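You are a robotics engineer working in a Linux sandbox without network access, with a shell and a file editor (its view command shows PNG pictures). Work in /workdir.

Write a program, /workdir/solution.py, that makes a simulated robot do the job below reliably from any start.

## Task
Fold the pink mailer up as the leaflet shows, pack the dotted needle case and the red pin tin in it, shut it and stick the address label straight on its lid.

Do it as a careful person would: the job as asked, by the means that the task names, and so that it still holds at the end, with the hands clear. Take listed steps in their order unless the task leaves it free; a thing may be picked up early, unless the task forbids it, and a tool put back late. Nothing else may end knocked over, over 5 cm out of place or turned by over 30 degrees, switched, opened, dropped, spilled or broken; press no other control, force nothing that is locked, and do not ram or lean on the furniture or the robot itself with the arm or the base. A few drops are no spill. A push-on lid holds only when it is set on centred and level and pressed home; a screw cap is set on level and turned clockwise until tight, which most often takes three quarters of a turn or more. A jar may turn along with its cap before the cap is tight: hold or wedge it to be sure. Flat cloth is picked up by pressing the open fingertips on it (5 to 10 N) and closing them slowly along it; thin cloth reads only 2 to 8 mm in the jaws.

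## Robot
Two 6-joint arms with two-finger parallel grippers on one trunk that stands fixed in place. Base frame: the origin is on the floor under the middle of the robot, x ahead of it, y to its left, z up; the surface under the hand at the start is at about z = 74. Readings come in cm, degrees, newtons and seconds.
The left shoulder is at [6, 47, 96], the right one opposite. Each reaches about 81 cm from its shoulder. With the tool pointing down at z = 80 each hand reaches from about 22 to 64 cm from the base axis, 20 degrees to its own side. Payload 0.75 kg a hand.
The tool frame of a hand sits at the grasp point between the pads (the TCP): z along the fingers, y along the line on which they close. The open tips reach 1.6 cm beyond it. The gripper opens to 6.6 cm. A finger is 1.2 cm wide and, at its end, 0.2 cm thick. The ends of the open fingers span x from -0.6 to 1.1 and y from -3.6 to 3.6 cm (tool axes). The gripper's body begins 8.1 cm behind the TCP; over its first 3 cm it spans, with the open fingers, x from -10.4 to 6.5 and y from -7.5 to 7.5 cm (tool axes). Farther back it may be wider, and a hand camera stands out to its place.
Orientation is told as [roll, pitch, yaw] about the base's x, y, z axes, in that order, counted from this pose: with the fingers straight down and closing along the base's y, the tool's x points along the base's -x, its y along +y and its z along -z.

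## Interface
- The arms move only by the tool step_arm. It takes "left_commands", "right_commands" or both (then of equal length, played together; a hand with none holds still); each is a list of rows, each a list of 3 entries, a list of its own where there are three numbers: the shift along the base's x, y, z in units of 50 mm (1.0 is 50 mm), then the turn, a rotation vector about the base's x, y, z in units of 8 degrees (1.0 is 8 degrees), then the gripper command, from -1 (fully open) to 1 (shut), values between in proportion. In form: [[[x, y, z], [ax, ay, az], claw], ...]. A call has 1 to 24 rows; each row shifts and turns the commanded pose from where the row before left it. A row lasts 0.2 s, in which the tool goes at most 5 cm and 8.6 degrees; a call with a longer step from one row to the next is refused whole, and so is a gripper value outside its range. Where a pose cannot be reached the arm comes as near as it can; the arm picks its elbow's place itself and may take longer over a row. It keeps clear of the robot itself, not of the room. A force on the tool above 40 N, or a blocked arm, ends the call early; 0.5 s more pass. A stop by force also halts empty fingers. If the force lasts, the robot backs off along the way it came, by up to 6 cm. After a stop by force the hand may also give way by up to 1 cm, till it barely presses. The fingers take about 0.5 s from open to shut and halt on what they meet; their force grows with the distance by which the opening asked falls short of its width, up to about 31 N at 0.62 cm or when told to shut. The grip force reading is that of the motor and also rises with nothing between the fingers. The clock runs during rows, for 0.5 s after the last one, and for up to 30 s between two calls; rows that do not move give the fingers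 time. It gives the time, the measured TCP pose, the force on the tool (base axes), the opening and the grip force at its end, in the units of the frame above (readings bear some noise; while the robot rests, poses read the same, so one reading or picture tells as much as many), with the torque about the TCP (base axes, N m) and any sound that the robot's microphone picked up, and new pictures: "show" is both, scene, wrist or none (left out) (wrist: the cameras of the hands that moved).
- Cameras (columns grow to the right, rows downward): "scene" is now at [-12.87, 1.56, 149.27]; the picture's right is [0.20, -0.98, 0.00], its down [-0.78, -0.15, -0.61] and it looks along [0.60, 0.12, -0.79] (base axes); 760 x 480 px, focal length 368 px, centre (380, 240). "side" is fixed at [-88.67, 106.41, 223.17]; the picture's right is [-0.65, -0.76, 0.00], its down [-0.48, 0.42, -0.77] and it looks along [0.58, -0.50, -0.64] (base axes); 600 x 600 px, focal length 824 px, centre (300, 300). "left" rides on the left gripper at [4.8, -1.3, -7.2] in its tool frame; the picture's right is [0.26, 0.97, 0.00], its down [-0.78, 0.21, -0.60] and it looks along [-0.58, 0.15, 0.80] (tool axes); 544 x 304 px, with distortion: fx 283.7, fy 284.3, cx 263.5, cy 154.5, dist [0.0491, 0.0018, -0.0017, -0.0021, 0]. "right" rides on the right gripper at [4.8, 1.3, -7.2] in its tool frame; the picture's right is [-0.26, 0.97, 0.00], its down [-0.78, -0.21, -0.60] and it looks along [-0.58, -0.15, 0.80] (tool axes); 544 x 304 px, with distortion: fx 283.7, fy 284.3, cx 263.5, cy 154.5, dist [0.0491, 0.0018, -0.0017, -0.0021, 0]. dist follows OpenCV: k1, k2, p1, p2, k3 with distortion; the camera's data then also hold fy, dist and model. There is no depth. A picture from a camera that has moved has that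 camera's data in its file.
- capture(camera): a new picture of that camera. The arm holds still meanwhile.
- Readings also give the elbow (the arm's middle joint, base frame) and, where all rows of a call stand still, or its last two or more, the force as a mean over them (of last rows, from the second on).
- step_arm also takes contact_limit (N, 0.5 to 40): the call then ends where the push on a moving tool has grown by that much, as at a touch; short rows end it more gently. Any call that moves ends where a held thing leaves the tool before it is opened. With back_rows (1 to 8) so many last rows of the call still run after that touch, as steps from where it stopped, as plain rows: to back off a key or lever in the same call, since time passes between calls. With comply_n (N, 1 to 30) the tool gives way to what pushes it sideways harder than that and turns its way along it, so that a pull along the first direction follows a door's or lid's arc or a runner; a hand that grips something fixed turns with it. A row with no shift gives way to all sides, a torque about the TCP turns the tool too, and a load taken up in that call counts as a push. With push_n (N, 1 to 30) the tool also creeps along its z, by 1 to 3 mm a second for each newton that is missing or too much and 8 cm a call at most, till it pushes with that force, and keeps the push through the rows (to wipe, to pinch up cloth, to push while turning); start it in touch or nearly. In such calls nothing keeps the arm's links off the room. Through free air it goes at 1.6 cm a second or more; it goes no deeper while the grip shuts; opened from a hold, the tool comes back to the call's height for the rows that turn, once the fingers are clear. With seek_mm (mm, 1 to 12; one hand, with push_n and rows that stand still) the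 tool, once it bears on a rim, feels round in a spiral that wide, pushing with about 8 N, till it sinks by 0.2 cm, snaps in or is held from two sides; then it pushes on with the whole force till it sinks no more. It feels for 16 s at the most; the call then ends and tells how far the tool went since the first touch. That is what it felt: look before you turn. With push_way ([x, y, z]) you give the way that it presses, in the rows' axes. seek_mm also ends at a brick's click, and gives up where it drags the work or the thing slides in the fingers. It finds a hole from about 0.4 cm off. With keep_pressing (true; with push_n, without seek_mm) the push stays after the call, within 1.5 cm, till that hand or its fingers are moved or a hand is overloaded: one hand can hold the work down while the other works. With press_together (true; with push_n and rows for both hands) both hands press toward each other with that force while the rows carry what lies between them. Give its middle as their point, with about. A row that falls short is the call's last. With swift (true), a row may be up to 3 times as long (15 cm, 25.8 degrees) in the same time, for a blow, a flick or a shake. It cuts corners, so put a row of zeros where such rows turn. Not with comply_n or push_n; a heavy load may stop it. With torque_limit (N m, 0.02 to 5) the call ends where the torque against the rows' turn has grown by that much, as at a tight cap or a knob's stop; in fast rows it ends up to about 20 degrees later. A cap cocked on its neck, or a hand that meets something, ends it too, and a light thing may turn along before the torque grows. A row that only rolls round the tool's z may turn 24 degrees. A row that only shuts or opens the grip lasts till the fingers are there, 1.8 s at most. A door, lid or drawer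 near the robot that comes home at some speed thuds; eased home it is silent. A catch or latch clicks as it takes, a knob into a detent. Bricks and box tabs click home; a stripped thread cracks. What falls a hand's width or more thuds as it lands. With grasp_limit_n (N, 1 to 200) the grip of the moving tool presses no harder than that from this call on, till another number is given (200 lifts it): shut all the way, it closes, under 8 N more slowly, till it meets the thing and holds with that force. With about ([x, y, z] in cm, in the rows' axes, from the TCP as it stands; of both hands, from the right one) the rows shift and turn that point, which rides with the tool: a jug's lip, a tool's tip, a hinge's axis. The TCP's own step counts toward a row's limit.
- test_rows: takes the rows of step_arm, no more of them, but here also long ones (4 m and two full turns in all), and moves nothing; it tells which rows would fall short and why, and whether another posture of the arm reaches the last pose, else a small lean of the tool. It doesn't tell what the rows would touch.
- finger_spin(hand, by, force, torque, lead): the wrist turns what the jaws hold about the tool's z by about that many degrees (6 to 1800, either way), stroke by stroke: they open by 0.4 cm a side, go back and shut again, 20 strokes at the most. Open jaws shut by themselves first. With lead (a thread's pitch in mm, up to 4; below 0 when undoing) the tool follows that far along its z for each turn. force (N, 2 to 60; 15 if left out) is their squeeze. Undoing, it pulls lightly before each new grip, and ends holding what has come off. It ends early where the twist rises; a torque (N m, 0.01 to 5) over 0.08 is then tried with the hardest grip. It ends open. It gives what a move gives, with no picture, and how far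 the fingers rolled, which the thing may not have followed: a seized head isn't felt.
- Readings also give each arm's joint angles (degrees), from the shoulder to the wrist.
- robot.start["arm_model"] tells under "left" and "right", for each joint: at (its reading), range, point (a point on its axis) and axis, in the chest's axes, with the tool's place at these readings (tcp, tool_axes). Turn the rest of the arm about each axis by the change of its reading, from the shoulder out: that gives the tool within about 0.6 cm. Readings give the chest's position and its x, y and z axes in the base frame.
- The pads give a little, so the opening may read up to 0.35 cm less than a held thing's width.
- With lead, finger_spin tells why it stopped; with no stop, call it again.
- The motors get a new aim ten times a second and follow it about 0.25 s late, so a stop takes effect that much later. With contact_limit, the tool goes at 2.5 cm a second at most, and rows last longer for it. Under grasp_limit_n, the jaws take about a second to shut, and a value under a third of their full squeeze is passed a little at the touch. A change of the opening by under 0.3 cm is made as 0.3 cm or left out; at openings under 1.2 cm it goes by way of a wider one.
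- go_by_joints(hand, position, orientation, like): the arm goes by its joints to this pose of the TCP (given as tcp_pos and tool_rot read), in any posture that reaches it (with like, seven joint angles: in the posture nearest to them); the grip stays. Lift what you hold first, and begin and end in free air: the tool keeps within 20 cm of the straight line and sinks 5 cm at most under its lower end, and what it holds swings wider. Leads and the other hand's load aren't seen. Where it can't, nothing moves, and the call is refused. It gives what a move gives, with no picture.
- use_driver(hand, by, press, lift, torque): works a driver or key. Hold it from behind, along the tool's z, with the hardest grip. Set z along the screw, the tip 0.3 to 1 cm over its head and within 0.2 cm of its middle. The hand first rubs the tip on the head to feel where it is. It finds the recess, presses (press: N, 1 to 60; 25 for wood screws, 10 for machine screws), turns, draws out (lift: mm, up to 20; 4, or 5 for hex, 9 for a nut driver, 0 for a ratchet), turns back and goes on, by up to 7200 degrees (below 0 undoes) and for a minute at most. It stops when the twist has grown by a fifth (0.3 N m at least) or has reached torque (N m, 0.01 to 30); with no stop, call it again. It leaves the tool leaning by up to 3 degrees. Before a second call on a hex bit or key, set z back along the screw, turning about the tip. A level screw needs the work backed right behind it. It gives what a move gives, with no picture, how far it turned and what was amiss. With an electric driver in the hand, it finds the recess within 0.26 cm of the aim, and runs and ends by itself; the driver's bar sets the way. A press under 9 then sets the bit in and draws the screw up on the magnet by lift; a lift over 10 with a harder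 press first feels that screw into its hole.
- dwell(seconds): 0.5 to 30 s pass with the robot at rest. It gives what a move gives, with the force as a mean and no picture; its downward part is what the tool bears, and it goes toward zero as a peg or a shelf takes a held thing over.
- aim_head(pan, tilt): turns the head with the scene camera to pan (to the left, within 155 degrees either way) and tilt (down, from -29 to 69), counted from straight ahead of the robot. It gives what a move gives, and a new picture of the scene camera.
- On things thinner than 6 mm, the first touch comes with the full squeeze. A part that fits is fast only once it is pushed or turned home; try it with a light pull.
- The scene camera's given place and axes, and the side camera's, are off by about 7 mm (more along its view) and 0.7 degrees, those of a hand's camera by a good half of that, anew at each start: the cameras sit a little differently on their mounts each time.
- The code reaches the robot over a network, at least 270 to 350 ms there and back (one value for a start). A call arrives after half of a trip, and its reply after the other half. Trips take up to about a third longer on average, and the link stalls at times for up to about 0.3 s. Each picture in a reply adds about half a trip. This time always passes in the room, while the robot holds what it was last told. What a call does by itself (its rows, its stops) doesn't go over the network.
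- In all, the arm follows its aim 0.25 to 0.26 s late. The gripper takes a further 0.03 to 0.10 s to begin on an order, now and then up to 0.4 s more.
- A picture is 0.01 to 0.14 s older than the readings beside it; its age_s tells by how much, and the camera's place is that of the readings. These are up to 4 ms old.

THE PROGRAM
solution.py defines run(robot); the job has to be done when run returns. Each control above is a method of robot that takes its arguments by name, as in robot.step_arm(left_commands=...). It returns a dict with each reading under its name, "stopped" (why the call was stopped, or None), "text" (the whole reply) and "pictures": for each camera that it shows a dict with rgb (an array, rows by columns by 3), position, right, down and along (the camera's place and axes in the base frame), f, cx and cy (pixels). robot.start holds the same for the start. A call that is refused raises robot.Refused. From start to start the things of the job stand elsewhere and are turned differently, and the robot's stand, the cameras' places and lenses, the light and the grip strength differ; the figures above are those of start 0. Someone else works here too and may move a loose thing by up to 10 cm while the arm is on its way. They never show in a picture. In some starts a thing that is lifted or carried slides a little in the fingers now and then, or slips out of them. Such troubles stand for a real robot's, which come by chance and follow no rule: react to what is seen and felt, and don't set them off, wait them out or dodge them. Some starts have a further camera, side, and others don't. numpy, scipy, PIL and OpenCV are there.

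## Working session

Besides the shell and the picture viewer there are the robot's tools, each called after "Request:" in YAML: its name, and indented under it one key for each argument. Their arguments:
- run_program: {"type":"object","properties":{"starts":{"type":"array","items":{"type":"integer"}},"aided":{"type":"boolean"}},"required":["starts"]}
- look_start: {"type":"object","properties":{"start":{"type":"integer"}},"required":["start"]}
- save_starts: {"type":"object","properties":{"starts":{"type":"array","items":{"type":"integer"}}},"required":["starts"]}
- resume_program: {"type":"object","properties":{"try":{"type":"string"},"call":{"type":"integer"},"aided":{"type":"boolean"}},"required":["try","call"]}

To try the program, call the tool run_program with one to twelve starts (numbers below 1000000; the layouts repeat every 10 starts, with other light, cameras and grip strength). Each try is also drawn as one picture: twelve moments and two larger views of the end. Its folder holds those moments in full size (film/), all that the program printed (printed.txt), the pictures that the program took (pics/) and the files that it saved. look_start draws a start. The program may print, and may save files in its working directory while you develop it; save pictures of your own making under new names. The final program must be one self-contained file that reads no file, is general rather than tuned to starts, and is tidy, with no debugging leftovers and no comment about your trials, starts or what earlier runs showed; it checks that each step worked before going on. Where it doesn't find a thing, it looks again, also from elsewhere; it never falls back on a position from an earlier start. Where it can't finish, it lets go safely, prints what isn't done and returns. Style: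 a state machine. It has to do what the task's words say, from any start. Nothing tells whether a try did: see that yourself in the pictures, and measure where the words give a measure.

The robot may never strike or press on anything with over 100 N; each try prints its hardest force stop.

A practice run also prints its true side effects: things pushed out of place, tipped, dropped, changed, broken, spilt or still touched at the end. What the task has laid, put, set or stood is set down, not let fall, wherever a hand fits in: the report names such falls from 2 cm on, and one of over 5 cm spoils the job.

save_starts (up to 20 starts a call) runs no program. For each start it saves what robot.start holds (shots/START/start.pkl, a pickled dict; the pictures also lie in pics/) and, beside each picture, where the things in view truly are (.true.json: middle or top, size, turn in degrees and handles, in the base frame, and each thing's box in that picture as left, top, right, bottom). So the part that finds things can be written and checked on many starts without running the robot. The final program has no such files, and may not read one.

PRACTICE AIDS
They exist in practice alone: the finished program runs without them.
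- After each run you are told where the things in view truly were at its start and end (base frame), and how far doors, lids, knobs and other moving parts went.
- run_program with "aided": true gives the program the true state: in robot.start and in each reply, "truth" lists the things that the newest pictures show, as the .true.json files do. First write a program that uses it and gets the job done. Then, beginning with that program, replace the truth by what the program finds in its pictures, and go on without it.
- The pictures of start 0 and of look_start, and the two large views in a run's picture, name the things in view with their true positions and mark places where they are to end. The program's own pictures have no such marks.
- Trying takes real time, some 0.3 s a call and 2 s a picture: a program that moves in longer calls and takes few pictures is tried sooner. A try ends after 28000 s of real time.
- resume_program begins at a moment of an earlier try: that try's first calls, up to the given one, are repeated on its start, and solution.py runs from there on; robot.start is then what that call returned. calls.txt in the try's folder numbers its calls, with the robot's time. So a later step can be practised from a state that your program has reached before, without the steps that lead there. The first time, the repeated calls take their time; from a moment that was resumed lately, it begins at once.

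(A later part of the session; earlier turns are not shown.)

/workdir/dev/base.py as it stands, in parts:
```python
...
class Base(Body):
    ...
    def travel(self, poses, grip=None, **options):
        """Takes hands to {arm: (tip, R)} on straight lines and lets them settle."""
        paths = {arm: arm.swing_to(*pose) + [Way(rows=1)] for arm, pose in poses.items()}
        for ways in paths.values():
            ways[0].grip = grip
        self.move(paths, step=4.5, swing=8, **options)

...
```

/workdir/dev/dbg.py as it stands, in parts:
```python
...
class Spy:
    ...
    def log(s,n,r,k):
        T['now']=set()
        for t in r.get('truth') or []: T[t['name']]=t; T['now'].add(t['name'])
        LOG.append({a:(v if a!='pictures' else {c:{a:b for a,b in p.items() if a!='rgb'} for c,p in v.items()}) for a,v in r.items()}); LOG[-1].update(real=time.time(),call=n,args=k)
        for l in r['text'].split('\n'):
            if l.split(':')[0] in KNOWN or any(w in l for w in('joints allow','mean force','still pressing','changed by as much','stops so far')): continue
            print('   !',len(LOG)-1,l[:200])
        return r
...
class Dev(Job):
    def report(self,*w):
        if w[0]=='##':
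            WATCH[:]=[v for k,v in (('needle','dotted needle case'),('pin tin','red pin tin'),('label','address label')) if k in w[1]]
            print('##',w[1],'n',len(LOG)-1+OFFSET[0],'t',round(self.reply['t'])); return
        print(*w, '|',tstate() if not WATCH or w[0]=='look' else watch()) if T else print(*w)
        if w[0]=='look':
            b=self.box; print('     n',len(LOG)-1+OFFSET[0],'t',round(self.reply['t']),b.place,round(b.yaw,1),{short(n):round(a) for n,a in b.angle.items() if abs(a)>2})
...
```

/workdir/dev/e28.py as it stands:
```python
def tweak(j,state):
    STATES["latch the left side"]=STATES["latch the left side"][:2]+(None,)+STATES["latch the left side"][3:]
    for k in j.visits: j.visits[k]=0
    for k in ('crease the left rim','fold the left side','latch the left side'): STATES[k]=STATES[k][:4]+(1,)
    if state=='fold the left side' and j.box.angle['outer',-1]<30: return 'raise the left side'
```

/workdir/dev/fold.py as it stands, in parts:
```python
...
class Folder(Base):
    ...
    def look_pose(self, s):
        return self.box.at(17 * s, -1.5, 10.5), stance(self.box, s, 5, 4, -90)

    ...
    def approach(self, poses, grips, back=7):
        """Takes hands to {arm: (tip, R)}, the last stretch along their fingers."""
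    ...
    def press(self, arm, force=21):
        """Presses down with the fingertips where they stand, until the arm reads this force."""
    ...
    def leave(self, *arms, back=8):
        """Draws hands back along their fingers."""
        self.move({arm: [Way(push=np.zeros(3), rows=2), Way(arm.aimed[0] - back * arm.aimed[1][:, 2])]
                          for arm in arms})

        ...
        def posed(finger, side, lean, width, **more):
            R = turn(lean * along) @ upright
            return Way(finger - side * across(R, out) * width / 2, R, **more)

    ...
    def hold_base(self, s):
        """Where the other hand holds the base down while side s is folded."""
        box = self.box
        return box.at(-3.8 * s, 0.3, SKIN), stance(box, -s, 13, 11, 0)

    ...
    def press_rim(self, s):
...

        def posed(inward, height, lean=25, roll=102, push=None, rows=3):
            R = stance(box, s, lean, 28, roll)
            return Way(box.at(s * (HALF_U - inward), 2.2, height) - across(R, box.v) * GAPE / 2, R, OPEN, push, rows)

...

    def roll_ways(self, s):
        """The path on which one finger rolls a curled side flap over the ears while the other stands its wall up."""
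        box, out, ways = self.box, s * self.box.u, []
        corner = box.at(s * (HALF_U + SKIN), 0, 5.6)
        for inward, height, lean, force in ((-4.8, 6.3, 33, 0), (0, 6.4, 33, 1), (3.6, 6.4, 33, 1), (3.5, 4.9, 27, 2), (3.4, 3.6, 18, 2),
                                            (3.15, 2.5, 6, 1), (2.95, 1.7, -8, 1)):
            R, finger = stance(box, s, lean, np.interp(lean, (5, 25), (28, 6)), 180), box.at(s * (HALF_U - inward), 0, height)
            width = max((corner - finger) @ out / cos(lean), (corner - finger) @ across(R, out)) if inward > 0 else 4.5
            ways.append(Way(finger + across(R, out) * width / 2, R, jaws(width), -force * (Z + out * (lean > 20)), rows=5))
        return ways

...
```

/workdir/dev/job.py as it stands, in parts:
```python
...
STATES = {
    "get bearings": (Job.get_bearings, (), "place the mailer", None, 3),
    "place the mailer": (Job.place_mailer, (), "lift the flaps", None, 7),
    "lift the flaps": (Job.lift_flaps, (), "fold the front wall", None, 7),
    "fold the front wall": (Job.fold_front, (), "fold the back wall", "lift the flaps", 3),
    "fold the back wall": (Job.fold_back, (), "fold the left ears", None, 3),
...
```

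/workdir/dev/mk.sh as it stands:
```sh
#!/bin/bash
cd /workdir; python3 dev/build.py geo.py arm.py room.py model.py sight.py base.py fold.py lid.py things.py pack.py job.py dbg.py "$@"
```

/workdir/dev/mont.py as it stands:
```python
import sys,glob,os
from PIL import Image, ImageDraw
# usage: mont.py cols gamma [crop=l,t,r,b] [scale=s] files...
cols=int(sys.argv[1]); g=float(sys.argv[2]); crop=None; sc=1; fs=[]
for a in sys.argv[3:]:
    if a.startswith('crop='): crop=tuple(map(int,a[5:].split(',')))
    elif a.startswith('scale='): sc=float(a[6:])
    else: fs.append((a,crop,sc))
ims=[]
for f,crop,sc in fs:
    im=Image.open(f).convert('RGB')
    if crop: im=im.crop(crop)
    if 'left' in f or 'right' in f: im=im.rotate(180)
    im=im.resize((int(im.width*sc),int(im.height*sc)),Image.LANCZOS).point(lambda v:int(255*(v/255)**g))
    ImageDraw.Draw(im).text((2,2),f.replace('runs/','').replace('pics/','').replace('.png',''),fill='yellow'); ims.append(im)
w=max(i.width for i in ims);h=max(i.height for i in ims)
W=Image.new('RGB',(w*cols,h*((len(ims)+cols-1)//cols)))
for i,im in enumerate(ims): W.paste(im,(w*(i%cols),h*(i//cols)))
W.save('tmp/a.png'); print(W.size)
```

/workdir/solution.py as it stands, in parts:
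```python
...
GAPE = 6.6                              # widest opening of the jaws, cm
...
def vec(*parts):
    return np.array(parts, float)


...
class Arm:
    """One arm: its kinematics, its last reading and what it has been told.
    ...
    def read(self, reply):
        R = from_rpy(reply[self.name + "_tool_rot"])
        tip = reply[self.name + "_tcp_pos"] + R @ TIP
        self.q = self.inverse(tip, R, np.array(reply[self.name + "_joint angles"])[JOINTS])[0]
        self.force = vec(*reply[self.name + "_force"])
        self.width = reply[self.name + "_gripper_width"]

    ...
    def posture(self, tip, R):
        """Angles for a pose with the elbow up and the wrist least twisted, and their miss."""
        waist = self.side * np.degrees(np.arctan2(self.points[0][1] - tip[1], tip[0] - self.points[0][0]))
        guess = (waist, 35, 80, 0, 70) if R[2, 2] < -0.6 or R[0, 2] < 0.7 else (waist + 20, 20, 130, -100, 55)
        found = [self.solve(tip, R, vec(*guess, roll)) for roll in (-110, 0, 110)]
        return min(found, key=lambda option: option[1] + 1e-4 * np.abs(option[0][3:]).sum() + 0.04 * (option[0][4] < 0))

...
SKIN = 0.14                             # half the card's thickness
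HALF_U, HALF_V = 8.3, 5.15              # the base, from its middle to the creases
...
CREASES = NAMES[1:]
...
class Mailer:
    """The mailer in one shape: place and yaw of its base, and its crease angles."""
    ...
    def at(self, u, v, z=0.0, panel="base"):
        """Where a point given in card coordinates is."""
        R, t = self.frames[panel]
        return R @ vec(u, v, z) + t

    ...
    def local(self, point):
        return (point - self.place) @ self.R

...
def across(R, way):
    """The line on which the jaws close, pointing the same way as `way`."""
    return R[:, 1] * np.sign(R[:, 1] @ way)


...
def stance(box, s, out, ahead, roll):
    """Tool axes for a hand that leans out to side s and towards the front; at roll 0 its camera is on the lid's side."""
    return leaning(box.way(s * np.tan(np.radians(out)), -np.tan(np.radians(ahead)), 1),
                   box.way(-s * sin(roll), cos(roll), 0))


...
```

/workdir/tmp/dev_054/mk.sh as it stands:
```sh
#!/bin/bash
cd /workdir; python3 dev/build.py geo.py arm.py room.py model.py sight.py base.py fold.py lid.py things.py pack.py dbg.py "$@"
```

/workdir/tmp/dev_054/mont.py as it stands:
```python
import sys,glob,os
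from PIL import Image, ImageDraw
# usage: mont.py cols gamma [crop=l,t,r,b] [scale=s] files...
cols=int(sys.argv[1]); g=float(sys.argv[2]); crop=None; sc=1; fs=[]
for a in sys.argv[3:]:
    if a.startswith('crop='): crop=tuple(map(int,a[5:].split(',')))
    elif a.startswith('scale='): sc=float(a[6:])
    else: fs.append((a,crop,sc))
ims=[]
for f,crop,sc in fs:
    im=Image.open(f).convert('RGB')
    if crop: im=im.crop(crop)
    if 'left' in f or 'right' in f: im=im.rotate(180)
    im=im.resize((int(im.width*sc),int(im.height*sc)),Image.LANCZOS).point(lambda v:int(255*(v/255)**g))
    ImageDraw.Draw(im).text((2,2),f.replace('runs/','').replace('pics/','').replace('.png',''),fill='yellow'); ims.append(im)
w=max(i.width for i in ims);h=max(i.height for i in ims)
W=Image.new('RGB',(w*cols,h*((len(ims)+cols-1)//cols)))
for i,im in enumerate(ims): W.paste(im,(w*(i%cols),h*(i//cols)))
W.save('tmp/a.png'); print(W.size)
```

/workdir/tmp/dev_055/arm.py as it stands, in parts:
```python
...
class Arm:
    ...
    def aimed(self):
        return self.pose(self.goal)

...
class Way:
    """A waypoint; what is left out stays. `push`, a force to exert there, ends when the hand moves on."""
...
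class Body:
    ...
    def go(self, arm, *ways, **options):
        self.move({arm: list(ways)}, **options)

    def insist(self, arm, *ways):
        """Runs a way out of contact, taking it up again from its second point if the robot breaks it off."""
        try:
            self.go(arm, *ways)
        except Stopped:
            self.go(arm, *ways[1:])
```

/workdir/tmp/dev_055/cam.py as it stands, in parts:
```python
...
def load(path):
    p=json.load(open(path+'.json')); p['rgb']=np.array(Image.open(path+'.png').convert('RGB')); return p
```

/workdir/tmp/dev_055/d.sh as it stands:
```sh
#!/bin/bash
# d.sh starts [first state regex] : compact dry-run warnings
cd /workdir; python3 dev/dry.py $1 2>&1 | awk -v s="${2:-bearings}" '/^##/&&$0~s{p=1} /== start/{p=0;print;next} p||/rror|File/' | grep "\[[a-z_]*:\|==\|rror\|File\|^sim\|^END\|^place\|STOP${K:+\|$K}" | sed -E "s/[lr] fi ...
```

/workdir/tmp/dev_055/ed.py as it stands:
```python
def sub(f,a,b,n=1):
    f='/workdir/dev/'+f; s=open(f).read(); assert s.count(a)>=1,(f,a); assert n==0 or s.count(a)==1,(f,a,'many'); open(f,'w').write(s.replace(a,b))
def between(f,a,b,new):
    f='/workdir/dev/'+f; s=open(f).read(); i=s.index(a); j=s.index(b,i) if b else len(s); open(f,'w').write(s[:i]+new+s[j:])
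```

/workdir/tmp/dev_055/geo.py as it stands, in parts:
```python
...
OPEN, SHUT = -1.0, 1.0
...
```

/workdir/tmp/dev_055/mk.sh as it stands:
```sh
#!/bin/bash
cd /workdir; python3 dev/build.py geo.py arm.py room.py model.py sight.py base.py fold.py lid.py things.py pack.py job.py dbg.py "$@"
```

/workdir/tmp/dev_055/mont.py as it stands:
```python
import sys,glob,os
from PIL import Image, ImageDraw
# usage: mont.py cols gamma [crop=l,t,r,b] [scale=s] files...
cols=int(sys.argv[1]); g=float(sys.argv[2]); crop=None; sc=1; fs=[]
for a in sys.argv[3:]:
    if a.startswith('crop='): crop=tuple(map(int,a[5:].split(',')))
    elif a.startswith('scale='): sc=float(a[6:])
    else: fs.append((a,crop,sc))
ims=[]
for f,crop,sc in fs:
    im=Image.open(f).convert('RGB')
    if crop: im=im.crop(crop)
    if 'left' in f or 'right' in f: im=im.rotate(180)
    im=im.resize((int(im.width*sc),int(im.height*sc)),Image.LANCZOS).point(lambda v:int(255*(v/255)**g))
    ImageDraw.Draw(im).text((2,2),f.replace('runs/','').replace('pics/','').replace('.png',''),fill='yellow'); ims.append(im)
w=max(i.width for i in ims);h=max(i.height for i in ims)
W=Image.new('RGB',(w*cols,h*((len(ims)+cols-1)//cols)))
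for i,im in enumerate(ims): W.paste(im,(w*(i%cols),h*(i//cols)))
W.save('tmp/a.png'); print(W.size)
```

```bash
cd /workdir; cat > tmp/skew.py <<'E'
import numpy as np,pickle
G={}; exec(open('/workdir/solution.py').read(),G); globals().update({k:v for k,v in G.items() if not k.startswith('__')})
np.set_printoptions(precision=1,suppress=True,linewidth=200)
st=pickle.load(open('shots/2/start.pkl','rb'))
box=Mailer(vec(35.5,0,75),-90,np.zeros(len(CREASES))); s=-1
def low(inward,height,lean,ahead,roll):
    R=stance(box,s,lean,ahead,roll); a=across(R,box.v); tip=box.at(s*(HALF_U-inward),2.2,height)-a*GAPE
    P=np.array([tip-R[:,0]*(0.6+0.42*d)-R[:,2]*d-a*t*(0.2+0.25*d) for d in np.arange(0,5,.2) for t in (0,1)])
    L=box.local(P); m=(L[:,2]<5.5)&(L[:,1]>-5.3)
    g=s*L[m,0]-HALF_U-SKIN
    return float(g.min()),L[m][g.argmin()]
for ahead in (22,):
  for inward,height,lean in ((0.35,6.8,15),(0.35,6.3,15),(0.55,6.1,12),(0.65,5.75,5),(0.65,5.75,0)):
    print(ahead,inward,lean,[(r,round(low(inward,height,lean,ahead,r)[0],2)) for r in range(-79,-58,3)],low(inward,height,lean,ahead,-70)[1])
for name,s in (('left',-1),):
  a=Arm(name,st)
  for x,y,yaw in ((35.5,0,-90),(35.5,5,-90),(35.5,5,-100),(35.5,5,-80),(35.5,8,-100),(35.5,-5,-80),(35.5,-5,-100),(41,0,-90)):
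    box=Mailer(vec(x,y,75),yaw,np.zeros(len(CREASES)))
    o=[]
    for lean,ahead in ((15,22),(10,22),(6,20)):
      for inward,h in ((-8.8,4.7),(0.35,6.3)):
        R=stance(box,s,lean,ahead,-70); q,m=a.posture(box.at(s*(HALF_U-inward),2.2,h)-across(R,box.v)*3.3,R); o.append(f'{q[3]:.0f},{q[4]:.0f},{q[5]:.0f}')
    print(name,x,y,yaw,o)
E
python3 tmp/skew.py; grep -h "^     n" runs/055_start2?/out.txt | awk '{print}' | grep "Lo'" | cut -c1-70 | awk 'NR%4==0' | head -20
```

```text
22 0.35 15 [(-79, -0.11), (-76, 0.18), (-73, 0.49), (-70, 0.8), (-67, 1.07), (-64, 1.38), (-61, 1.67)] [-9.2 -4.4  5.4]
22 0.35 15 [(-79, -0.2), (-76, 0.11), (-73, 0.4), (-70, 0.71), (-67, 1.02), (-64, 1.3), (-61, 1.6)] [-9.1 -4.7  5.4]
22 0.55 12 [(-79, -0.54), (-76, -0.22), (-73, 0.1), (-70, 0.37), (-67, 0.69), (-64, 1.0), (-61, 1.31)] [-8.8 -4.8  5.5]
22 0.65 5 [(-79, -1.01), (-76, -0.68), (-73, -0.35), (-70, -0.03), (-67, 0.3), (-64, 0.63), (-61, 0.95)] [-8.4 -5.   5.4]
22 0.65 0 [(-79, -1.2), (-76, -0.87), (-73, -0.54), (-70, -0.2), (-67, 0.13), (-64, 0.46), (-61, 0.87)] [-8.2 -5.   5.4]
left 35.5 0 -90 ['-37,11,-28', '-27,23,-31', '-37,18,-26', '-28,30,-29', '-30,24,-32', '-24,37,-32']
left 35.5 5 -90 ['-39,6,-31', '-29,18,-32', '-41,13,-27', '-30,25,-29', '-32,19,-35', '-26,31,-33']
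left 35.5 5 -100 ['26,8,-111', '-9,15,-64', '-11,11,-72', '-20,21,-52', '-17,17,-64', '-20,27,-52']
left 35.5 5 -80 ['-64,13,10', '-39,23,-10', '-51,19,-1', '-35,30,-12', '-39,24,-12', '-29,36,-18']
left 35.5 8 -100 ['43,8,-133', '-4,13,-72', '-1,9,-86', '-19,18,-55', '-14,15,-71', '-20,25,-54']
left 35.5 -5 -80 ['-44,23,-2', '-31,34,-13', '-38,29,-6', '-29,42,-15', '-31,35,-13', '-24,48,-19']
left 35.5 -5 -100 ['-8,15,-66', '-14,26,-52', '-20,20,-53', '-19,32,-47', '-20,27,-53', '-18,39,-47']
left 41 0 -90 ['-17,13,-53', '-19,25,-45', '-26,19,-43', '-22,32,-40', '-23,26,-45', '-20,38,-42']
     n 228 t 742 [35.38  2.9  75.25] -97.9 {'front': 92, 'back': 89, '
     n 176 t 575 [38.61  3.96 75.08] -82.3 {'front': 88, 'back': 82, '
     n 224 t 714 [35.54 -1.54 74.95] -89.6 {'front': 87, 'back': 89, '
     n 286 t 893 [36.15 -1.62 74.94] -88.7 {'front': 87, 'back': 90, '
     n 174 t 568 [36.03 18.18 75.04] -95.5 {'front': 81, 'back': 75, '
     n 156 t 516 [38.37  9.73 75.05] -96.8 {'front': 90, 'back': 83, '
     n 70 t 220 [37.1  -2.99 75.07] -88.8 {'Lo': 13, 'Li': 31}
     n 138 t 445 [40.16 -1.58 75.12] -79.7 {'front': 87, 'back': 80, '
     n 178 t 605 [40.66 -2.3  75.12] -79.8 {'front': 81, 'back': 75, '
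     n 169 t 542 [ 34.3  -10.74  75.15] -94.0 {'front': 90, 'back': 90
     n 181 t 598 [37.64  4.46 75.17] -93.9 {'front': 82, 'back': 77, '
     n 207 t 666 [39.03 17.52 74.94] -67.4 {'front': 73, 'back': 80, '
```

```bash
cd /workdir/dev; python3 - <<'E'
from ed import *
s=open('fold.py').read()
a=s.index("        def posed(inward, height, lean=25"); b=s.index("    def roll_ways")
s=s[:a]+'''        def posed(inward, height, lean, roll=-73, push=None, rows=3):
            R = stance(box, s, lean, 21, roll)
            return Way(box.at(s * (HALF_U - inward), 2.2, height) - across(R, box.v) * GAPE / 2, R, OPEN, push, rows)

        ways = [posed(-9.6, 5.6, 3), posed(-5.2, 5.9, 8), posed(-2.3, 6.6, 11, push=-out), posed(-0.7, 6.9, 13, push=-2 * out),
                posed(0.35, 6.8, 14, push=-2 * out), posed(0.35, 6.3, 14, -72, -2 * out - 4 * Z)]
        self.approach({arm: (ways[0].tip, ways[0].R), holder: self.hold_base(s)}, {arm: OPEN, holder: SHUT}, 8)
        self.press(holder)
        self.go(arm, *ways[1:], free=False)
        self.report("   on rim", box.local(arm.tip) - box.local(arm.aimed[0]), arm.force)
        self.press(arm, 14)
        self.go(arm, posed(0.55, 6.1, 12, -70, arm.push - 6 * out - 7 * Z, 5), Way(rows=3), free=False)
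        self.report("   broken", box.local(arm.tip) - box.local(arm.aimed[0]), arm.force)
        self.leave(holder, back=9)
        self.travel({holder: self.look_pose(-s)}, OPEN)
        self.go(arm, posed(0.65, 5.75, -2, -65, arm.push + 6 * out, 8), free=False)
        self.press(arm, 28)
        self.go(arm, Way(rows=14), free=False)
        self.report("   creased", box.local(arm.tip) - box.local(arm.aimed[0]), arm.force)
        self.insist(arm, Way(push=np.zeros(3), rows=2), posed(0.2, 6.9, 3, -67), posed(-2.5, 7.2, 5, -70), posed(-6, 8.5, 5))

'''+s[b:]
open('fold.py','w').write(s)
E
cd /workdir; dev/mk.sh; (N=24 dev/d.sh 2 "raise the left" > tmp/d2.txt &  N=24 dev/d.sh 6 "raise the left" > tmp/d6.txt; wait); cat tmp/d2.txt tmp/d6.txt
```

```text
== start 2
    [raise_side:1291] r finger-('front ear', 1) 0.3 @4
    [raise_side:1292] r finger-('front ear', 1) 0.3 @0
    [raise_side:1294] r finger-('front ear', 1) 0.3 @0
    [raise_side:1294] r finger-('front ear', 1) 0.3 @0; hands 0.5 @5
    [raise_side:1297] r finger-('front ear', 1) 0.3 @0
    [press_rim:1329] l finger-('inner', -1) 0.6 @4; r finger-('front ear', 1) 0.3 @4
    [press_rim:1330] r finger-('front ear', 1) 0.3 @0
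    [press_rim:1331] l finger-('inner', -1) -0.0 @1
    [press_rim:1336] r finger-('front ear', 1) 0.3 @0; hands 0.3 @1
    [insist:320] l finger-('inner', -1) 0.1 @3
    [roll_side:1370] r finger-('front ear', 1) 0.3 @4
    [roll_side:1371] r finger-('front ear', 1) 0.3 @0
    [roll_side:1373] l finger-('inner', -1) 0.2 @1
    [roll_side:1373] l finger-('inner', -1) -0.1 @1
    [roll_side:1375] r finger-('front ear', 1) 0.3 @0; hands 0.5 @1
    [roll_side:1377] l finger-('inner', -1) -0.1 @1
    [latch:1358] l finger-('inner', -1) -0.1 @0
    [latch:1364] l finger-('inner', -1) -0.1 @0
    [insist:320] l finger-('inner', -1) -0.1 @0
    [let_go:1034] l finger-('inner', -1) -0.1 @0
    [press_rim:1329] r finger-('front ear', 1) 0.3 @4
    [press_rim:1330] r finger-('front ear', 1) 0.3 @0
    [press_rim:1336] r finger-('front ear', 1) 0.3 @0; hands 0.3 @1
== start 6
    [raise_side:1291] r finger-('front ear', 1) 0.3 @4
    [raise_side:1292] r finger-('front ear', 1) 0.3 @0
    [raise_side:1294] r finger-('front ear', 1) 0.3 @0
    [raise_side:1294] r finger-('front ear', 1) 0.3 @0; hands 0.5 @5
    [raise_side:1297] r finger-('front ear', 1) 0.3 @0
    [press_rim:1329] l finger-('inner', -1) 0.6 @4; r finger-('front ear', 1) 0.3 @4
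    [press_rim:1330] r finger-('front ear', 1) 0.3 @0
    [press_rim:1331] l finger-('inner', -1) -0.0 @1
    [press_rim:1336] r finger-('front ear', 1) 0.3 @0; hands 0.3 @1
    [insist:320] l finger-('inner', -1) 0.1 @3
    [roll_side:1370] r finger-('front ear', 1) 0.3 @4
    [roll_side:1371] r finger-('front ear', 1) 0.3 @0
    [roll_side:1373] l finger-('inner', -1) 0.2 @1
    [roll_side:1373] l finger-('inner', -1) -0.1 @1
    [roll_side:1375] r finger-('front ear', 1) 0.3 @0; hands 0.5 @1
    [roll_side:1377] l finger-('inner', -1) -0.1 @1
    [latch:1358] l finger-('inner', -1) -0.1 @0
    [latch:1364] l finger-('inner', -1) -0.1 @0
    [insist:320] l finger-('inner', -1) -0.1 @0
    [let_go:1034] l finger-('inner', -1) -0.1 @0
    [press_rim:1329] r finger-('front ear', 1) 0.3 @4
    [press_rim:1330] r finger-('front ear', 1) 0.3 @0
    [press_rim:1336] r finger-('front ear', 1) 0.3 @0; hands 0.3 @1
```

```bash
cd /workdir; grep -h "feeder\|q5\|limit\|reach" tmp/d2.txt tmp/d6.txt; dev/mk.sh e28.py runs/055_start24/ck_119* runs/055_start29/ck_121*
```

```text
(no output)
```

Request:
resume_program:
  try: "055_start24"
  call: 119
  aided: true

```text
start 24: the program ran to its end; ended at 505 s after 36 calls; force stops 0; side effects: none; picture: runs/058_start24/film.png
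truly, at the start (base frame, cm): pink mailer middle [33.8, -4.3, 75.0], turned -57.0 degrees; dotted needle case middle [50.6, 22.1, 75.7], turned 36.0 degrees; pink mailer inside top [34.1, -4.1, 75.2], turned -57.0 degrees; red pin tin middle [29.9, 30.0, 75.7], turned 141.0 degrees; address label middle [36.9, -32.4, 82.4], turned -93.0 degrees; pink mailer left back ear middle [34.7, 8.5, 75.0], turned to 0.0 degrees (shut 90.0, open 0.0); pink mailer left wall top middle [26.1, 7.6, 75.0], turned to -0.0 degrees (shut 90.0, open 0.0); pink mailer left lid wing middle [41.9, 12.0, 75.0], turned to 0.0 degrees (shut 90.0, open 0.0); pink mailer left inner wall middle [24.4, 10.1, 75.0], turned to -0.0 degrees (shut 90.0, open 0.0); pink mailer left outer wall middle [27.7, 5.0, 75.0], turned to 0.0 degrees (shut 90.0, open 0.0); pink mailer back wall middle [40.4, 0.0, 75.0], turned to -0.0 degrees (shut 90.0, open 0.0); pink mailer lid middle [46.9, 4.3, 75.0], turned to -0.0 degrees (shut 90.0, open 0.0); pink mailer left front ear middle [21.7, 0.1, 75.0], turned to -0.0 degrees (shut 90.0, open 0.0); black project board middle [37.9, -3.4, 74.4], turned -93.0 degrees; pink mailer right front ear middle [32.9, -17.1, 75.0], turned to -0.0 degrees (shut 90.0, open 0.0); pink mailer right outer wall middle [39.8, -13.6, 75.0], turned to 0.0 degrees (shut 90.0, open 0.0)
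truly, at the end (base frame, cm): pink mailer middle [36.5, -1.4, 75.0], turned -90.0 degrees; dotted needle case middle [50.7, 22.1, 75.7], turned 36.0 degrees; pink mailer inside top [36.9, -1.4, 75.2], turned -90.0 degrees; red pin tin middle [30.0, 30.0, 75.7], turned 141.0 degrees; address label middle [37.0, -32.4, 82.4], turned -93.0 degrees; label feeder middle [41.5, -32.6, 78.6], turned -93.0 degrees; pink mailer right inner wall middle [36.5, -18.5, 75.9], turned to 17.7 degrees (shut 90.0, open 0.0); pink mailer right wall top middle [36.5, -15.6, 75.1], turned to 0.1 degrees (shut 90.0, open 0.0); pink mailer left wall top middle [36.6, 10.2, 79.8], turned to 37.6 degrees (shut 90.0, open 0.0); pink mailer right lid wing middle [44.3, -10.6, 85.3], turned to 0.3 degrees (shut 90.0, open 0.0); pink mailer right front ear middle [33.2, -9.6, 78.0], turned to 83.7 degrees (shut 90.0, open 0.0); pink mailer right outer wall middle [36.5, -12.5, 75.1], turned to 0.2 degrees (shut 90.0, open 0.0); pink mailer left inner wall middle [36.5, 7.7, 81.2], turned to 65.1 degrees (shut 90.0, open 0.0); pink mailer left lid wing middle [44.3, 7.8, 85.3], turned to 0.4 degrees (shut 90.0, open 0.0); pink mailer right back ear middle [40.2, -9.6, 78.1], turned to 84.4 degrees (shut 90.0, open 0.0); pink mailer left outer wall middle [36.6, 8.6, 77.3], turned to 53.5 degrees (shut 90.0, open 0.0)
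truly, parts that move: pink mailer left back ear turns from 90 (shut) to 0 (open) degrees: 0 at the start, 0 to 101.1 on the way, 84.3 at the end; pink mailer left wall top turns from 90 (shut) to 0 (open) degrees: -0 at the start, -0 to 67.3 on the way, 37.6 at the end; pink mailer left lid wing turns from 90 (shut) to 0 (open) degrees: 0 at the start, 0 to 0.4 on the way, 0.4 at the end; pink mailer left inner wall turns from 90 (shut) to 0 (open) degrees: -0 at the start, -0 to 116.3 on the way, 65.1 at the end; pink mailer left outer wall turns from 90 (shut) to 0 (open) degrees: 0 at the start, 0 to 93.5 on the way, 53.5 at the end; pink mailer back wall turns from 90 (shut) to 0 (open) degrees: -0 at the start, -0 to 75.4 on the way, 75.4 at the end; pink mailer lid turns from 90 (shut) to 0 (open) degrees: -0 at the start, -0 to 0.3 on the way, 0.3 at the end; pink mailer left front ear turns from 90 (shut) to 0 (open) degrees: -0 at the start, -0 to 113.9 on the way, 80.7 at the end
```

```bash
cd /workdir; cat dev/st.sh dev/tr.py dev/at.py; cut -c1-230 runs/058_start24/out.txt
```

```text
#!/bin/bash
# st.sh run starts state_regex [visit] : log lines of one visit of a state; G = lines to drop, K = lines to keep
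cd /workdir; for s in ${2//,/ }; do echo "== $s"; awk -v p="$3" -v n="${4:-1}" '/^##/{on=0; if($0~p){c++; if(c==n||n==0)on=1}} on' runs/$1_start$s/out.txt | sed -E "s/np.float64//g; s/, 75\.[01]\]/]/; s/  */ /g; s/\[ /[/g; s/ \]/]/g; s/'//g; s/\/0 / /; s/ \(the readings are from.*//; s/the force on the tool passed its limit at//${X:+; $X}" | grep -v "${G:-^XXX}" | grep "${K:-.}" | cut -c1-${W:-190} | head -${N:-99}; done
# tr.py run_start a:b NAMES : true crease angles per call
import sys,pickle,numpy as np
np.set_printoptions(precision=2,suppress=True)
def series(run):
    L=pickle.load(open(f'/workdir/runs/{run}/log.pkl','rb')); out=[]
    for r in L:
        T={''.join(w[0] for w in t['name'].split()[2:]).upper():t['now'] for t in r.get('truth') or [] if 'now' in t}
        T['M']=next((t for t in r.get('truth') or [] if t['name']=='pink mailer'),None); out.append(T)
    return L,out
if __name__=='__main__':
    L,S=series(sys.argv[1]); a,b=map(int,sys.argv[2].split(':'))
    for i in range(a,min(b,len(L))): print(i,round(L[i]['t']),' '.join(f"{n}={S[i][n]:.0f}" for n in sys.argv[3].split(',') if n in S[i]))
# at.py run_start call ck : nearest approaches of hands to the true mailer at a logged call
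import sys,pickle,numpy as np,glob
src=open('/workdir/dev/dry.py').read().split('class Dry')[0]; exec(src)
np.set_printoptions(precision=2,suppress=True,linewidth=200)
TN={'front wall':'front','back wall':'back','lid':'lid','tuck flap':'tuck'}
for w,s in(('left',-1),('right',1)): TN.update({w+' outer wall':('outer',s),w+' wall top':('rim',s),w+' inner wall':('inner',s),w+' front ear':('front ear',s),w+' back ear':('back ear',s),w+' lid wing':('wing',s)})
def true_box(L,i):
    ang={}; m=None
    for r in L[:i+1]:
        for t in r.get('truth') or []:
            if t['name']=='pink mailer': m=t
            elif 'now' in t and t['name'][12:] in TN: ang[TN[t['name'][12:]]]=t['now']
    return Mailer((*m['centre'][:2],75.04),m['yaw'],[ang.get(n,0) for n in CREASES])
def arms_at(run,L,i):
    cks=sorted(glob.glob(f'/workdir/runs/{run}/ck_*.pkl')); ck=[c for c in cks if int(c.split('ck_')[1][:3])<=i] or cks
    c=pickle.load(open(ck[-1],'rb')); arms=[]
    for v in c['arms']:
        a=Arm.__new__(Arm); vars(a).update(v); a.read(L[i]); arms.append(a)
    return arms,c
if __name__=='__main__':
  run=sys.argv[1]; L=pickle.load(open(f'/workdir/runs/{run}/log.pkl','rb'))
  for i in map(int,sys.argv[2].split(',')):
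    box=true_box(L,i); arms,c=arms_at(run,L,i); print('call',i,box.place,box.yaw,'belief',c['state'][POSE],{short(n):round(a) for n,a in box.angle.items() if abs(a)>2})
    for a in arms:
        tip,R=a.pose(); P,K=dense(a.width,a.side); P=tip+P@R.T; D=to_panels(box,P)
        print(' ',a.name,'tip',box.local(tip),'F',a.force,{f'{k}-{short(n)}':round(D[j][K==k].min(),1) for k in dict.fromkeys(K) for j,n in enumerate(NAMES) if D[j][K==k].min()<.6},'low',{str(k):round(P[K==k,2].min()-74.9,1) for k in dict.fromkeys(K) if P[K==k,2].min()<78})
model restored fold the left side 119 405.8 405.8
## raise the left side n 119 t 406
   press [ 0.    0.   -7.57] [-5.4 -6.4 18.7] | M[37.1, -1.4, 75.0]-94/0 BW=73 FW=83 LBE=84 LFE=78 LIW=14 RBE=85 RFE=84
   raise [-0.01  0.13  0.16] [ 2.2  0.6 -0.3] | M[37.1, -1.4, 75.0]-94/0 BW=73 FW=83 LBE=84 LFE=78 LIW=41 LOW=7 LWT=12 RBE=85 RFE=84
   raise [-0.17  0.14 -0.26] [-1.1  2.3  2.3] | M[37.1, -1.3, 75.0]-94/0 BW=73 FW=82 LBE=84 LIW=67 LOW=67 LWT=14 RBE=85 RFE=84
  guess 0.93 | M[37.1, -1.3, 75.0]-94/0 LBE=84 LFE=81 LIW=34 LOW=30 RFE=84 RIW=18
look 0.93 | M[37.1, -1.3, 75.0]-94/0 LBE=84 LFE=81 LIW=34 LOW=30 RFE=84 RIW=18
     n 126 t 426 [36.82 -1.07 75.06] -93.6 {'front': 82, 'back': 74, 'lid': -3, 'Ri': 17, 'Rfe': 84, 'Rbe': 84, 'Lo': 31, 'Lr': 4, 'Li': 106, 'Lfe': 78, 'Lbe': 84, 'Lw': -2}
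## crease the left rim n 126 t 426
   press [  0.     0.   -12.82] [-3.7 -3.4 21.5] | M[37.2, -1.3, 75.0]-94/0 BW=73 FW=82 LFE=81 LIW=34 LOW=30 RBE=85 RFE=84
   on rim [0.18 0.02 0.11] [ 1.5 -0.2  7.1] | M[37.2, -1.3, 75.0]-94/0 BW=73 FW=81 LBE=90 LFE=90 LIW=63 LOW=90 LWT=9 RBE=85 RFE=84
   press [-0.13 -2.   -9.18] [ 1.5 -1.  12. ] | M[37.2, -1.3, 75.0]-94/0 BW=73 FW=81 LBE=89 LFE=89 LIW=72 LOW=88 LWT=12 RBE=85 RFE=84
   broken [ 0.53 -0.01  0.07] [ 1.6  4.8 15.3] | M[37.2, -1.3, 75.0]-94/0 BW=73 FW=81 LBE=101 LFE=113 LIW=67 LOW=93 LWT=16 RBE=85 RFE=84
   press [ -0.13  -2.   -28.03] [ 1.3  1.  28. ] | M[37.1, -1.3, 75.1]-94/0 BW=73 FW=81 LBE=88 LFE=89 LIW=51 LOW=86 LWT=67 RIW=18
   creased [ 0.16 -0.07 -0.09] [ 0.6  0.7 28.8] | M[37.1, -1.3, 75.1]-94/0 BW=74 FW=81 LBE=88 LFE=89 LIW=49 LOW=86 LWT=67 RIW=18
  guess 0.95 | M[37.1, -1.4, 75.0]-94/0 LBE=84 LFE=81 LIW=37 LOW=53 LWT=38 RFE=84 RIW=18
look 0.95 | M[37.1, -1.4, 75.0]-94/0 LBE=84 LFE=81 LIW=37 LOW=53 LWT=38 RFE=84 RIW=18
     n 140 t 461 [36.8  -1.12 75.06] -93.5 {'front': 81, 'back': 75, 'lid': -3, 'Ri': 17, 'Rfe': 84, 'Rbe': 84, 'Lo': 54, 'Lr': 47, 'Li': 31, 'Lfe': 79, 'Lbe': 84, 'Lw': -3}
## fold the left side n 140 t 461
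   press [ 0.    0.   -8.18] [-5.4 -8.1 19.7] | M[37.1, -1.4, 75.0]-94/0 BW=74 FW=81 LBE=84 LFE=81 LIW=37 LOW=53 LWT=38 RBE=85 RFE=84
   over [-0.07 -0.05 -0.28] [-2.5  3.2  1.4] 4.48 | M[37.2, -1.3, 75.0]-94/0 BW=74 FW=81 LBE=89 LFE=89 LIW=44 LOW=89 LWT=47 RBE=85 RFE=84
   over [-0.12 -0.06 -0.22] [-2.2  1.7  2.9] 3.84 | M[37.2, -1.3, 75.0]-94/0 BW=74 FW=81 LBE=93 LFE=89 LIW=74 LOW=89 LWT=60 RBE=85 RFE=84
   over [ 0.25 -0.03  0.13] [-1.1  0.3  4.9] 3.58 | M[37.3, -1.5, 75.0]-93/0 BW=74 FW=81 LBE=89 LFE=89 LIW=99 LOW=89 LWT=54 RIW=18
   squeezed 1.92 | M[37.2, -1.0, 75.1]-94/0 BW=75 FW=81 LBE=89 LFE=89 LIW=116 LOW=90 LWT=50 RIW=18
   left | M[36.5, -1.4, 75.0]-90/0 FW=81 LBE=84 LFE=81 LIW=65 LOW=54 LWT=38 RFE=84 RIW=18
  guess 0.93 | M[36.5, -1.4, 75.0]-90/0 LBE=84 LFE=81 LIW=65 LOW=54 LWT=38 RFE=84 RIW=18
look 0.93 | M[36.5, -1.4, 75.0]-90/0 LBE=84 LFE=81 LIW=65 LOW=54 LWT=38 RFE=84 RIW=18
     n 152 t 496 [36.21 -1.18 75.06] -90.0 {'front': 81, 'back': 77, 'lid': -3, 'Rr': 2, 'Ri': 17, 'Rfe': 84, 'Rbe': 84, 'Lo': 54, 'Lr': 45, 'Li': 63, 'Lfe': 78, 'Lbe': 83, 'Lw': -3}
END crease the left rim {'crease the left rim': 2} 505
real 165
```

```bash
cd /workdir; python3 dev/tr.py 058_start24 8:34 LOW,LWT,LIW,LBE,LFE,BW,FW; cat dev/lg.py; python3 dev/lg.py 058_start24 10:20 l; ls runs/058_start24 runs/058_start24/film
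```

```text
8 432 LOW=30 LWT=1 LIW=34 LFE=81 BW=73 FW=82
9 433 LOW=30 LWT=1 LIW=34 LFE=81 BW=73 FW=82
10 434 LOW=30 LWT=1 LIW=34 LFE=81 BW=73 FW=82
11 438 LOW=90 LWT=9 LIW=63 LBE=90 LFE=90 BW=73 FW=81
12 439 LOW=88 LWT=12 LIW=72 LBE=89 LFE=89 BW=73 FW=81
13 442 LOW=93 LWT=16 LIW=67 LBE=101 LFE=113 BW=73 FW=81
14 444 LOW=94 LWT=19 LIW=64 LBE=101 LFE=114 FW=81
15 447 LOW=93 LWT=22 LIW=61 LBE=101 LFE=114 BW=73 FW=81
16 450 LOW=86 LWT=66 LIW=53 LBE=88 LFE=89 BW=73 FW=81
17 451 LOW=86 LWT=66 LIW=52 LBE=88 LFE=89 BW=73 FW=81
18 452 LOW=86 LWT=67 LIW=51 LBE=88 LFE=89 BW=73 FW=81
19 456 LOW=86 LWT=67 LIW=49 LBE=88 LFE=89 BW=74 FW=81
20 459 LOW=53 LWT=38 LIW=37 LBE=84 LFE=81
21 461 LOW=53 LWT=38 LIW=37 LBE=84 LFE=81
22 468 LOW=53 LWT=38 LIW=37 LBE=84 LFE=81 BW=74 FW=81
23 469 LOW=53 LWT=38 LIW=37 LBE=84 LFE=81 BW=74 FW=81
24 472 LOW=89 LWT=47 LIW=44 LBE=89 LFE=89 BW=74 FW=81
25 475 LOW=89 LWT=60 LIW=74 LBE=93 LFE=89 BW=74 FW=81
26 477 LOW=89 LWT=60 LIW=75 LBE=92 LFE=89 BW=74 FW=81
27 480 LOW=88 LWT=60 LIW=75 LBE=90 LFE=89 BW=74 FW=81
28 483 LOW=89 LWT=54 LIW=99 LBE=89 LFE=89 BW=74 FW=81
29 487 LOW=90 LWT=50 LIW=116 LBE=89 LFE=89 BW=75 FW=81
30 488 LOW=90 LWT=50 LIW=116 LBE=89 LFE=89 BW=75 FW=81
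31 490 LOW=65 LWT=38 LIW=65 LBE=84 LFE=83 BW=75 FW=81
32 492 LOW=54 LWT=38 LIW=65 LBE=84 LFE=81 FW=81
33 496 LOW=54 LWT=38 LIW=65 LBE=84 LFE=81
import pickle,sys,numpy as np
np.set_printoptions(precision=2,suppress=True,linewidth=220)
L=pickle.load(open(f'/workdir/runs/{sys.argv[1]}/log.pkl','rb'))
a,b=map(int,sys.argv[2].split(':')); hs=[h for h in('left','right') if len(sys.argv)<4 or h[0] in sys.argv[3]]
for i,r in list(enumerate(L))[a:b]:
    if 't' not in r or 'left_tcp_pos' not in r: print(i,r['call']); continue
    print(i,round(r['t'],1),*[f"{h[0]}{np.array(r[h+'_tcp_pos'])}F{np.array(r[h+'_force']).round().astype(int)}w{r[h+'_gripper_width']}/{r[h+'_gripper_force']}" for h in hs],r['stopped'] or '')
10 434.2 l[36.47 16.96 81.34]F[-2  2  2]w6.56/0.1 
11 438.1 l[35.98  7.13 81.96]F[2 0 7]w6.6/1.4 
12 439.4 l[35.97  7.22 81.79]F[ 2 -1 12]w6.6/1.1 
13 441.9 l[35.93  6.64 81.73]F[ 2  5 15]w6.6/1.1 
14 443.9 l[35.9   6.59 81.73]F[ 4  2 14]w6.6/1.3 
15 447.4 l[35.89  6.58 81.73]F[ 3  3 15]w6.6/0.9 
16 449.9 l[35.92  6.78 81.4 ]F[ 2  1 17]w6.6/1.6 
17 451.2 l[35.91  6.77 81.36]F[ 1  0 23]w6.6/1.0 
18 452.5 l[35.92  6.8  81.34]F[ 1  1 28]w6.6/1.1 
19 456.1 l[35.91  6.78 81.33]F[ 1  1 29]w6.6/0.9 
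runs/058_start24:
calls.txt
ck_126_crease_the_left_rim.pkl
ck_140_fold_the_left_side.pkl
ck_152_crease_the_left_rim.pkl
film
film.png
log.pkl
out.txt
pics
printed.txt
solution.py

runs/058_start24/film:
00_402s.png
01_402s.png
02_426s.png
03_426s.png
04_450s.png
05_450s.png
06_475s.png
07_475s.png
08_502s.png
09_502s.png
10_505s.png
11_505s.png
```

```bash
cd /workdir; sed -i 's/int(c.split(.ck_.)\[1\]\[:3\])<=i\]/int(c.split("ck_")[1][:3])<=i+int(__import__("os").environ.get("OFF",0))]/' dev/at.py; OFF=119 python3 dev/at.py 058_start24 11,13,16,19,29 | grep -v "^  right"; python3 - <<'E'
import pickle
L=pickle.load(open('/workdir/runs/058_start24/log.pkl','rb'))
for i in (11,13,16,19,28,29):
    for t in L[i]['truth']:
        if any(k in t['name'] for k in('left wall top','left outer','left inner')) or t['name']=='pink mailer': print(i,t['name'][12:],t['centre'],t.get('now'),t.get('size'))
E
python3 dev/mont.py 2 1 runs/058_start24/film/04* runs/058_start24/film/05*
```

```text
call 11 [37.2  -1.3  75.04] -94.0 belief [ 36.82  -1.07  75.06 -93.64] {'front': 81, 'back': 73, 'Ri': 18, 'Rfe': 84, 'Rbe': 85, 'Lo': 90, 'Lr': 9, 'Li': 63, 'Lfe': 90, 'Lbe': 90}
  left tip [-8.9  -1.11  5.1 ] F [ 1.5 -0.2  7.1] {'tip-Lo': np.float64(0.6), 'tip-Lr': np.float64(0.2), 'tip-Li': np.float64(-0.1)} low {}
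call 13 [37.2  -1.3  75.04] -94.0 belief [ 36.82  -1.07  75.06 -93.64] {'front': 81, 'back': 73, 'Ri': 18, 'Rfe': 84, 'Rbe': 85, 'Lo': 93, 'Lr': 16, 'Li': 67, 'Lfe': 113, 'Lbe': 101}
  left tip [-8.45 -1.11  4.88] F [ 1.6  4.8 15.3] {'tip-Lo': np.float64(0.4), 'tip-Lr': np.float64(0.1), 'tip-Li': np.float64(-0.1)} low {}
call 16 [37.1  -1.3  75.04] -94.0 belief [ 36.82  -1.07  75.06 -93.64] {'front': 81, 'back': 73, 'Ri': 18, 'Rfe': 84, 'Rbe': 85, 'Lo': 86, 'Lr': 66, 'Li': 53, 'Lfe': 89, 'Lbe': 88}
  left tip [-9.01 -1.06  4.7 ] F [ 1.5  1.1 17. ] {'tip-Lo': np.float64(0.1), 'tip-Lr': np.float64(-0.1), 'tip-Li': np.float64(-0.1)} low {}
call 19 [37.1  -1.3  75.04] -94.0 belief [ 36.82  -1.07  75.06 -93.64] {'front': 81, 'back': 74, 'Ri': 18, 'Rfe': 84, 'Rbe': 85, 'Lo': 86, 'Lr': 67, 'Li': 49, 'Lfe': 89, 'Lbe': 88}
  left tip [-9.02 -1.06  4.64] F [ 0.6  0.7 28.8] {'tip-Lo': np.float64(0.0), 'tip-Lr': np.float64(-0.1), 'tip-Li': np.float64(-0.1)} low {}
call 29 [37.2  -1.   75.04] -94.0 belief [ 36.8   -1.12  75.06 -93.5 ] {'front': 81, 'back': 75, 'Ri': 18, 'Rfe': 84, 'Rbe': 85, 'Lo': 90, 'Lr': 50, 'Li': 116, 'Lfe': 89, 'Lbe': 89}
  left tip [-7.72 -0.52  2.2 ] F [ 2.4 -4.3  1.4] {'tip-Lo': np.float64(-0.1), 'tip-Lr': np.float64(-0.1), 'tip-Li': np.float64(-0.1), 'tip-Lfe': np.float64(0.2), 'finger-Lo': np.float64(-0.1), 'finger-Lr': np.float64(-0.1), 'finger-Li': np.float64(0.1), 'finger-Lfe': np.float64(0.1)} low {'tip': np.float64(1.9)}
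11  [37.2, -1.3, 75.0] None [16.6, 10.3, 0.3]
11 left wall top [37.7, 6.9, 80.9] 9.3 None
11 left inner wall [37.5, 4.3, 82.0] 62.7 None
11 left outer wall [37.7, 7.0, 77.8] 90.3 None
13  [37.2, -1.3, 75.0] None [16.6, 10.3, 0.3]
13 left wall top [37.7, 6.6, 80.9] 16.2 None
13 left inner wall [37.5, 3.8, 81.3] 67.0 None
13 left outer wall [37.7, 6.9, 77.8] 93.4 None
16  [37.1, -1.3, 75.0] None [16.6, 10.3, 0.3]
16 left wall top [37.7, 7.0, 80.7] 65.6 None
16 left inner wall [37.5, 4.3, 79.7] 52.8 None
16 left outer wall [37.7, 7.2, 77.8] 86.5 None
19  [37.1, -1.3, 75.1] None [16.6, 10.3, 0.3]
19 left wall top [37.7, 7.1, 80.7] 67.3 None
19 left inner wall [37.5, 4.3, 79.8] 49.4 None
19 left outer wall [37.7, 7.2, 77.8] 86.3 None
28  [37.3, -1.5, 75.0] None [16.6, 10.3, 0.3]
28 left inner wall [37.7, 5.1, 78.6] 98.6 None
28 left outer wall [37.8, 6.9, 77.8] 88.6 None
28 left wall top [37.8, 6.7, 80.8] 53.8 None
29  [37.2, -1.0, 75.1] None [16.6, 10.3, 0.3]
29 left inner wall [37.7, 6.1, 78.5] 116.2 None
29 left outer wall [37.8, 7.3, 77.9] 89.8 None
29 left wall top [37.8, 7.0, 80.9] 50.3 None
(1280, 400)
```

View /workdir/tmp/a.png

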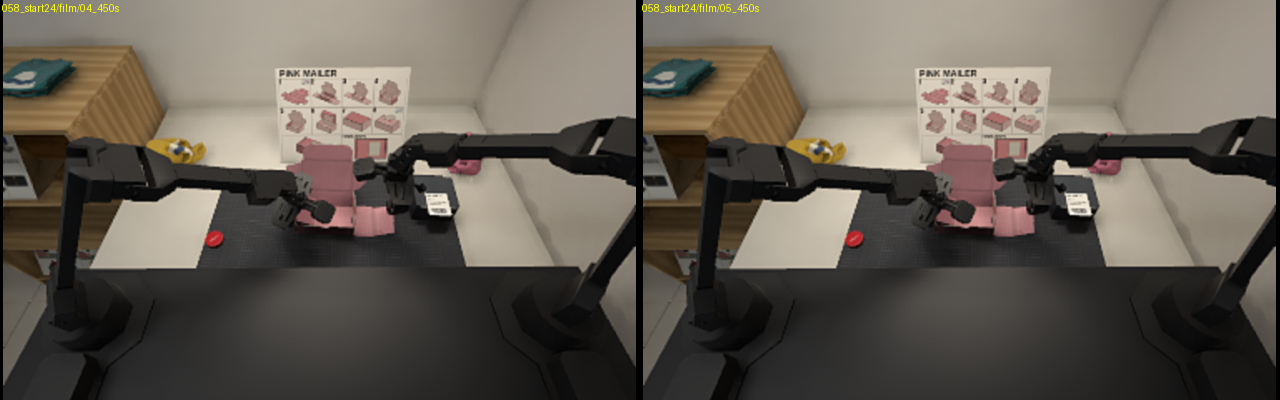

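```bash
cd /workdir; cat > dev/e28.py <<'E'
def tweak(j,state):
    STATES["latch the left side"]=STATES["latch the left side"][:2]+(None,)+STATES["latch the left side"][3:]
    for k in j.visits: j.visits[k]=0
    for k in ('crease the left rim','fold the left side','latch the left side'): STATES[k]=STATES[k][:4]+(1,)
    rep=j.report
    def report(*w):
        rep(*w)
        if any(k in w[0] for k in('on rim','broken','creased','squeezed')): j.robot.capture(camera='left')
        if any(k in w[0] for k in('creased',)): j.robot.capture(camera='right')
    j.report=report
    if state=='fold the left side' and j.box.angle['outer',-1]<30: return 'square the walls'
E
dev/mk.sh e28.py runs/055_start24/ck_119* runs/055_start29/ck_121*
```

```text
(no output)
```

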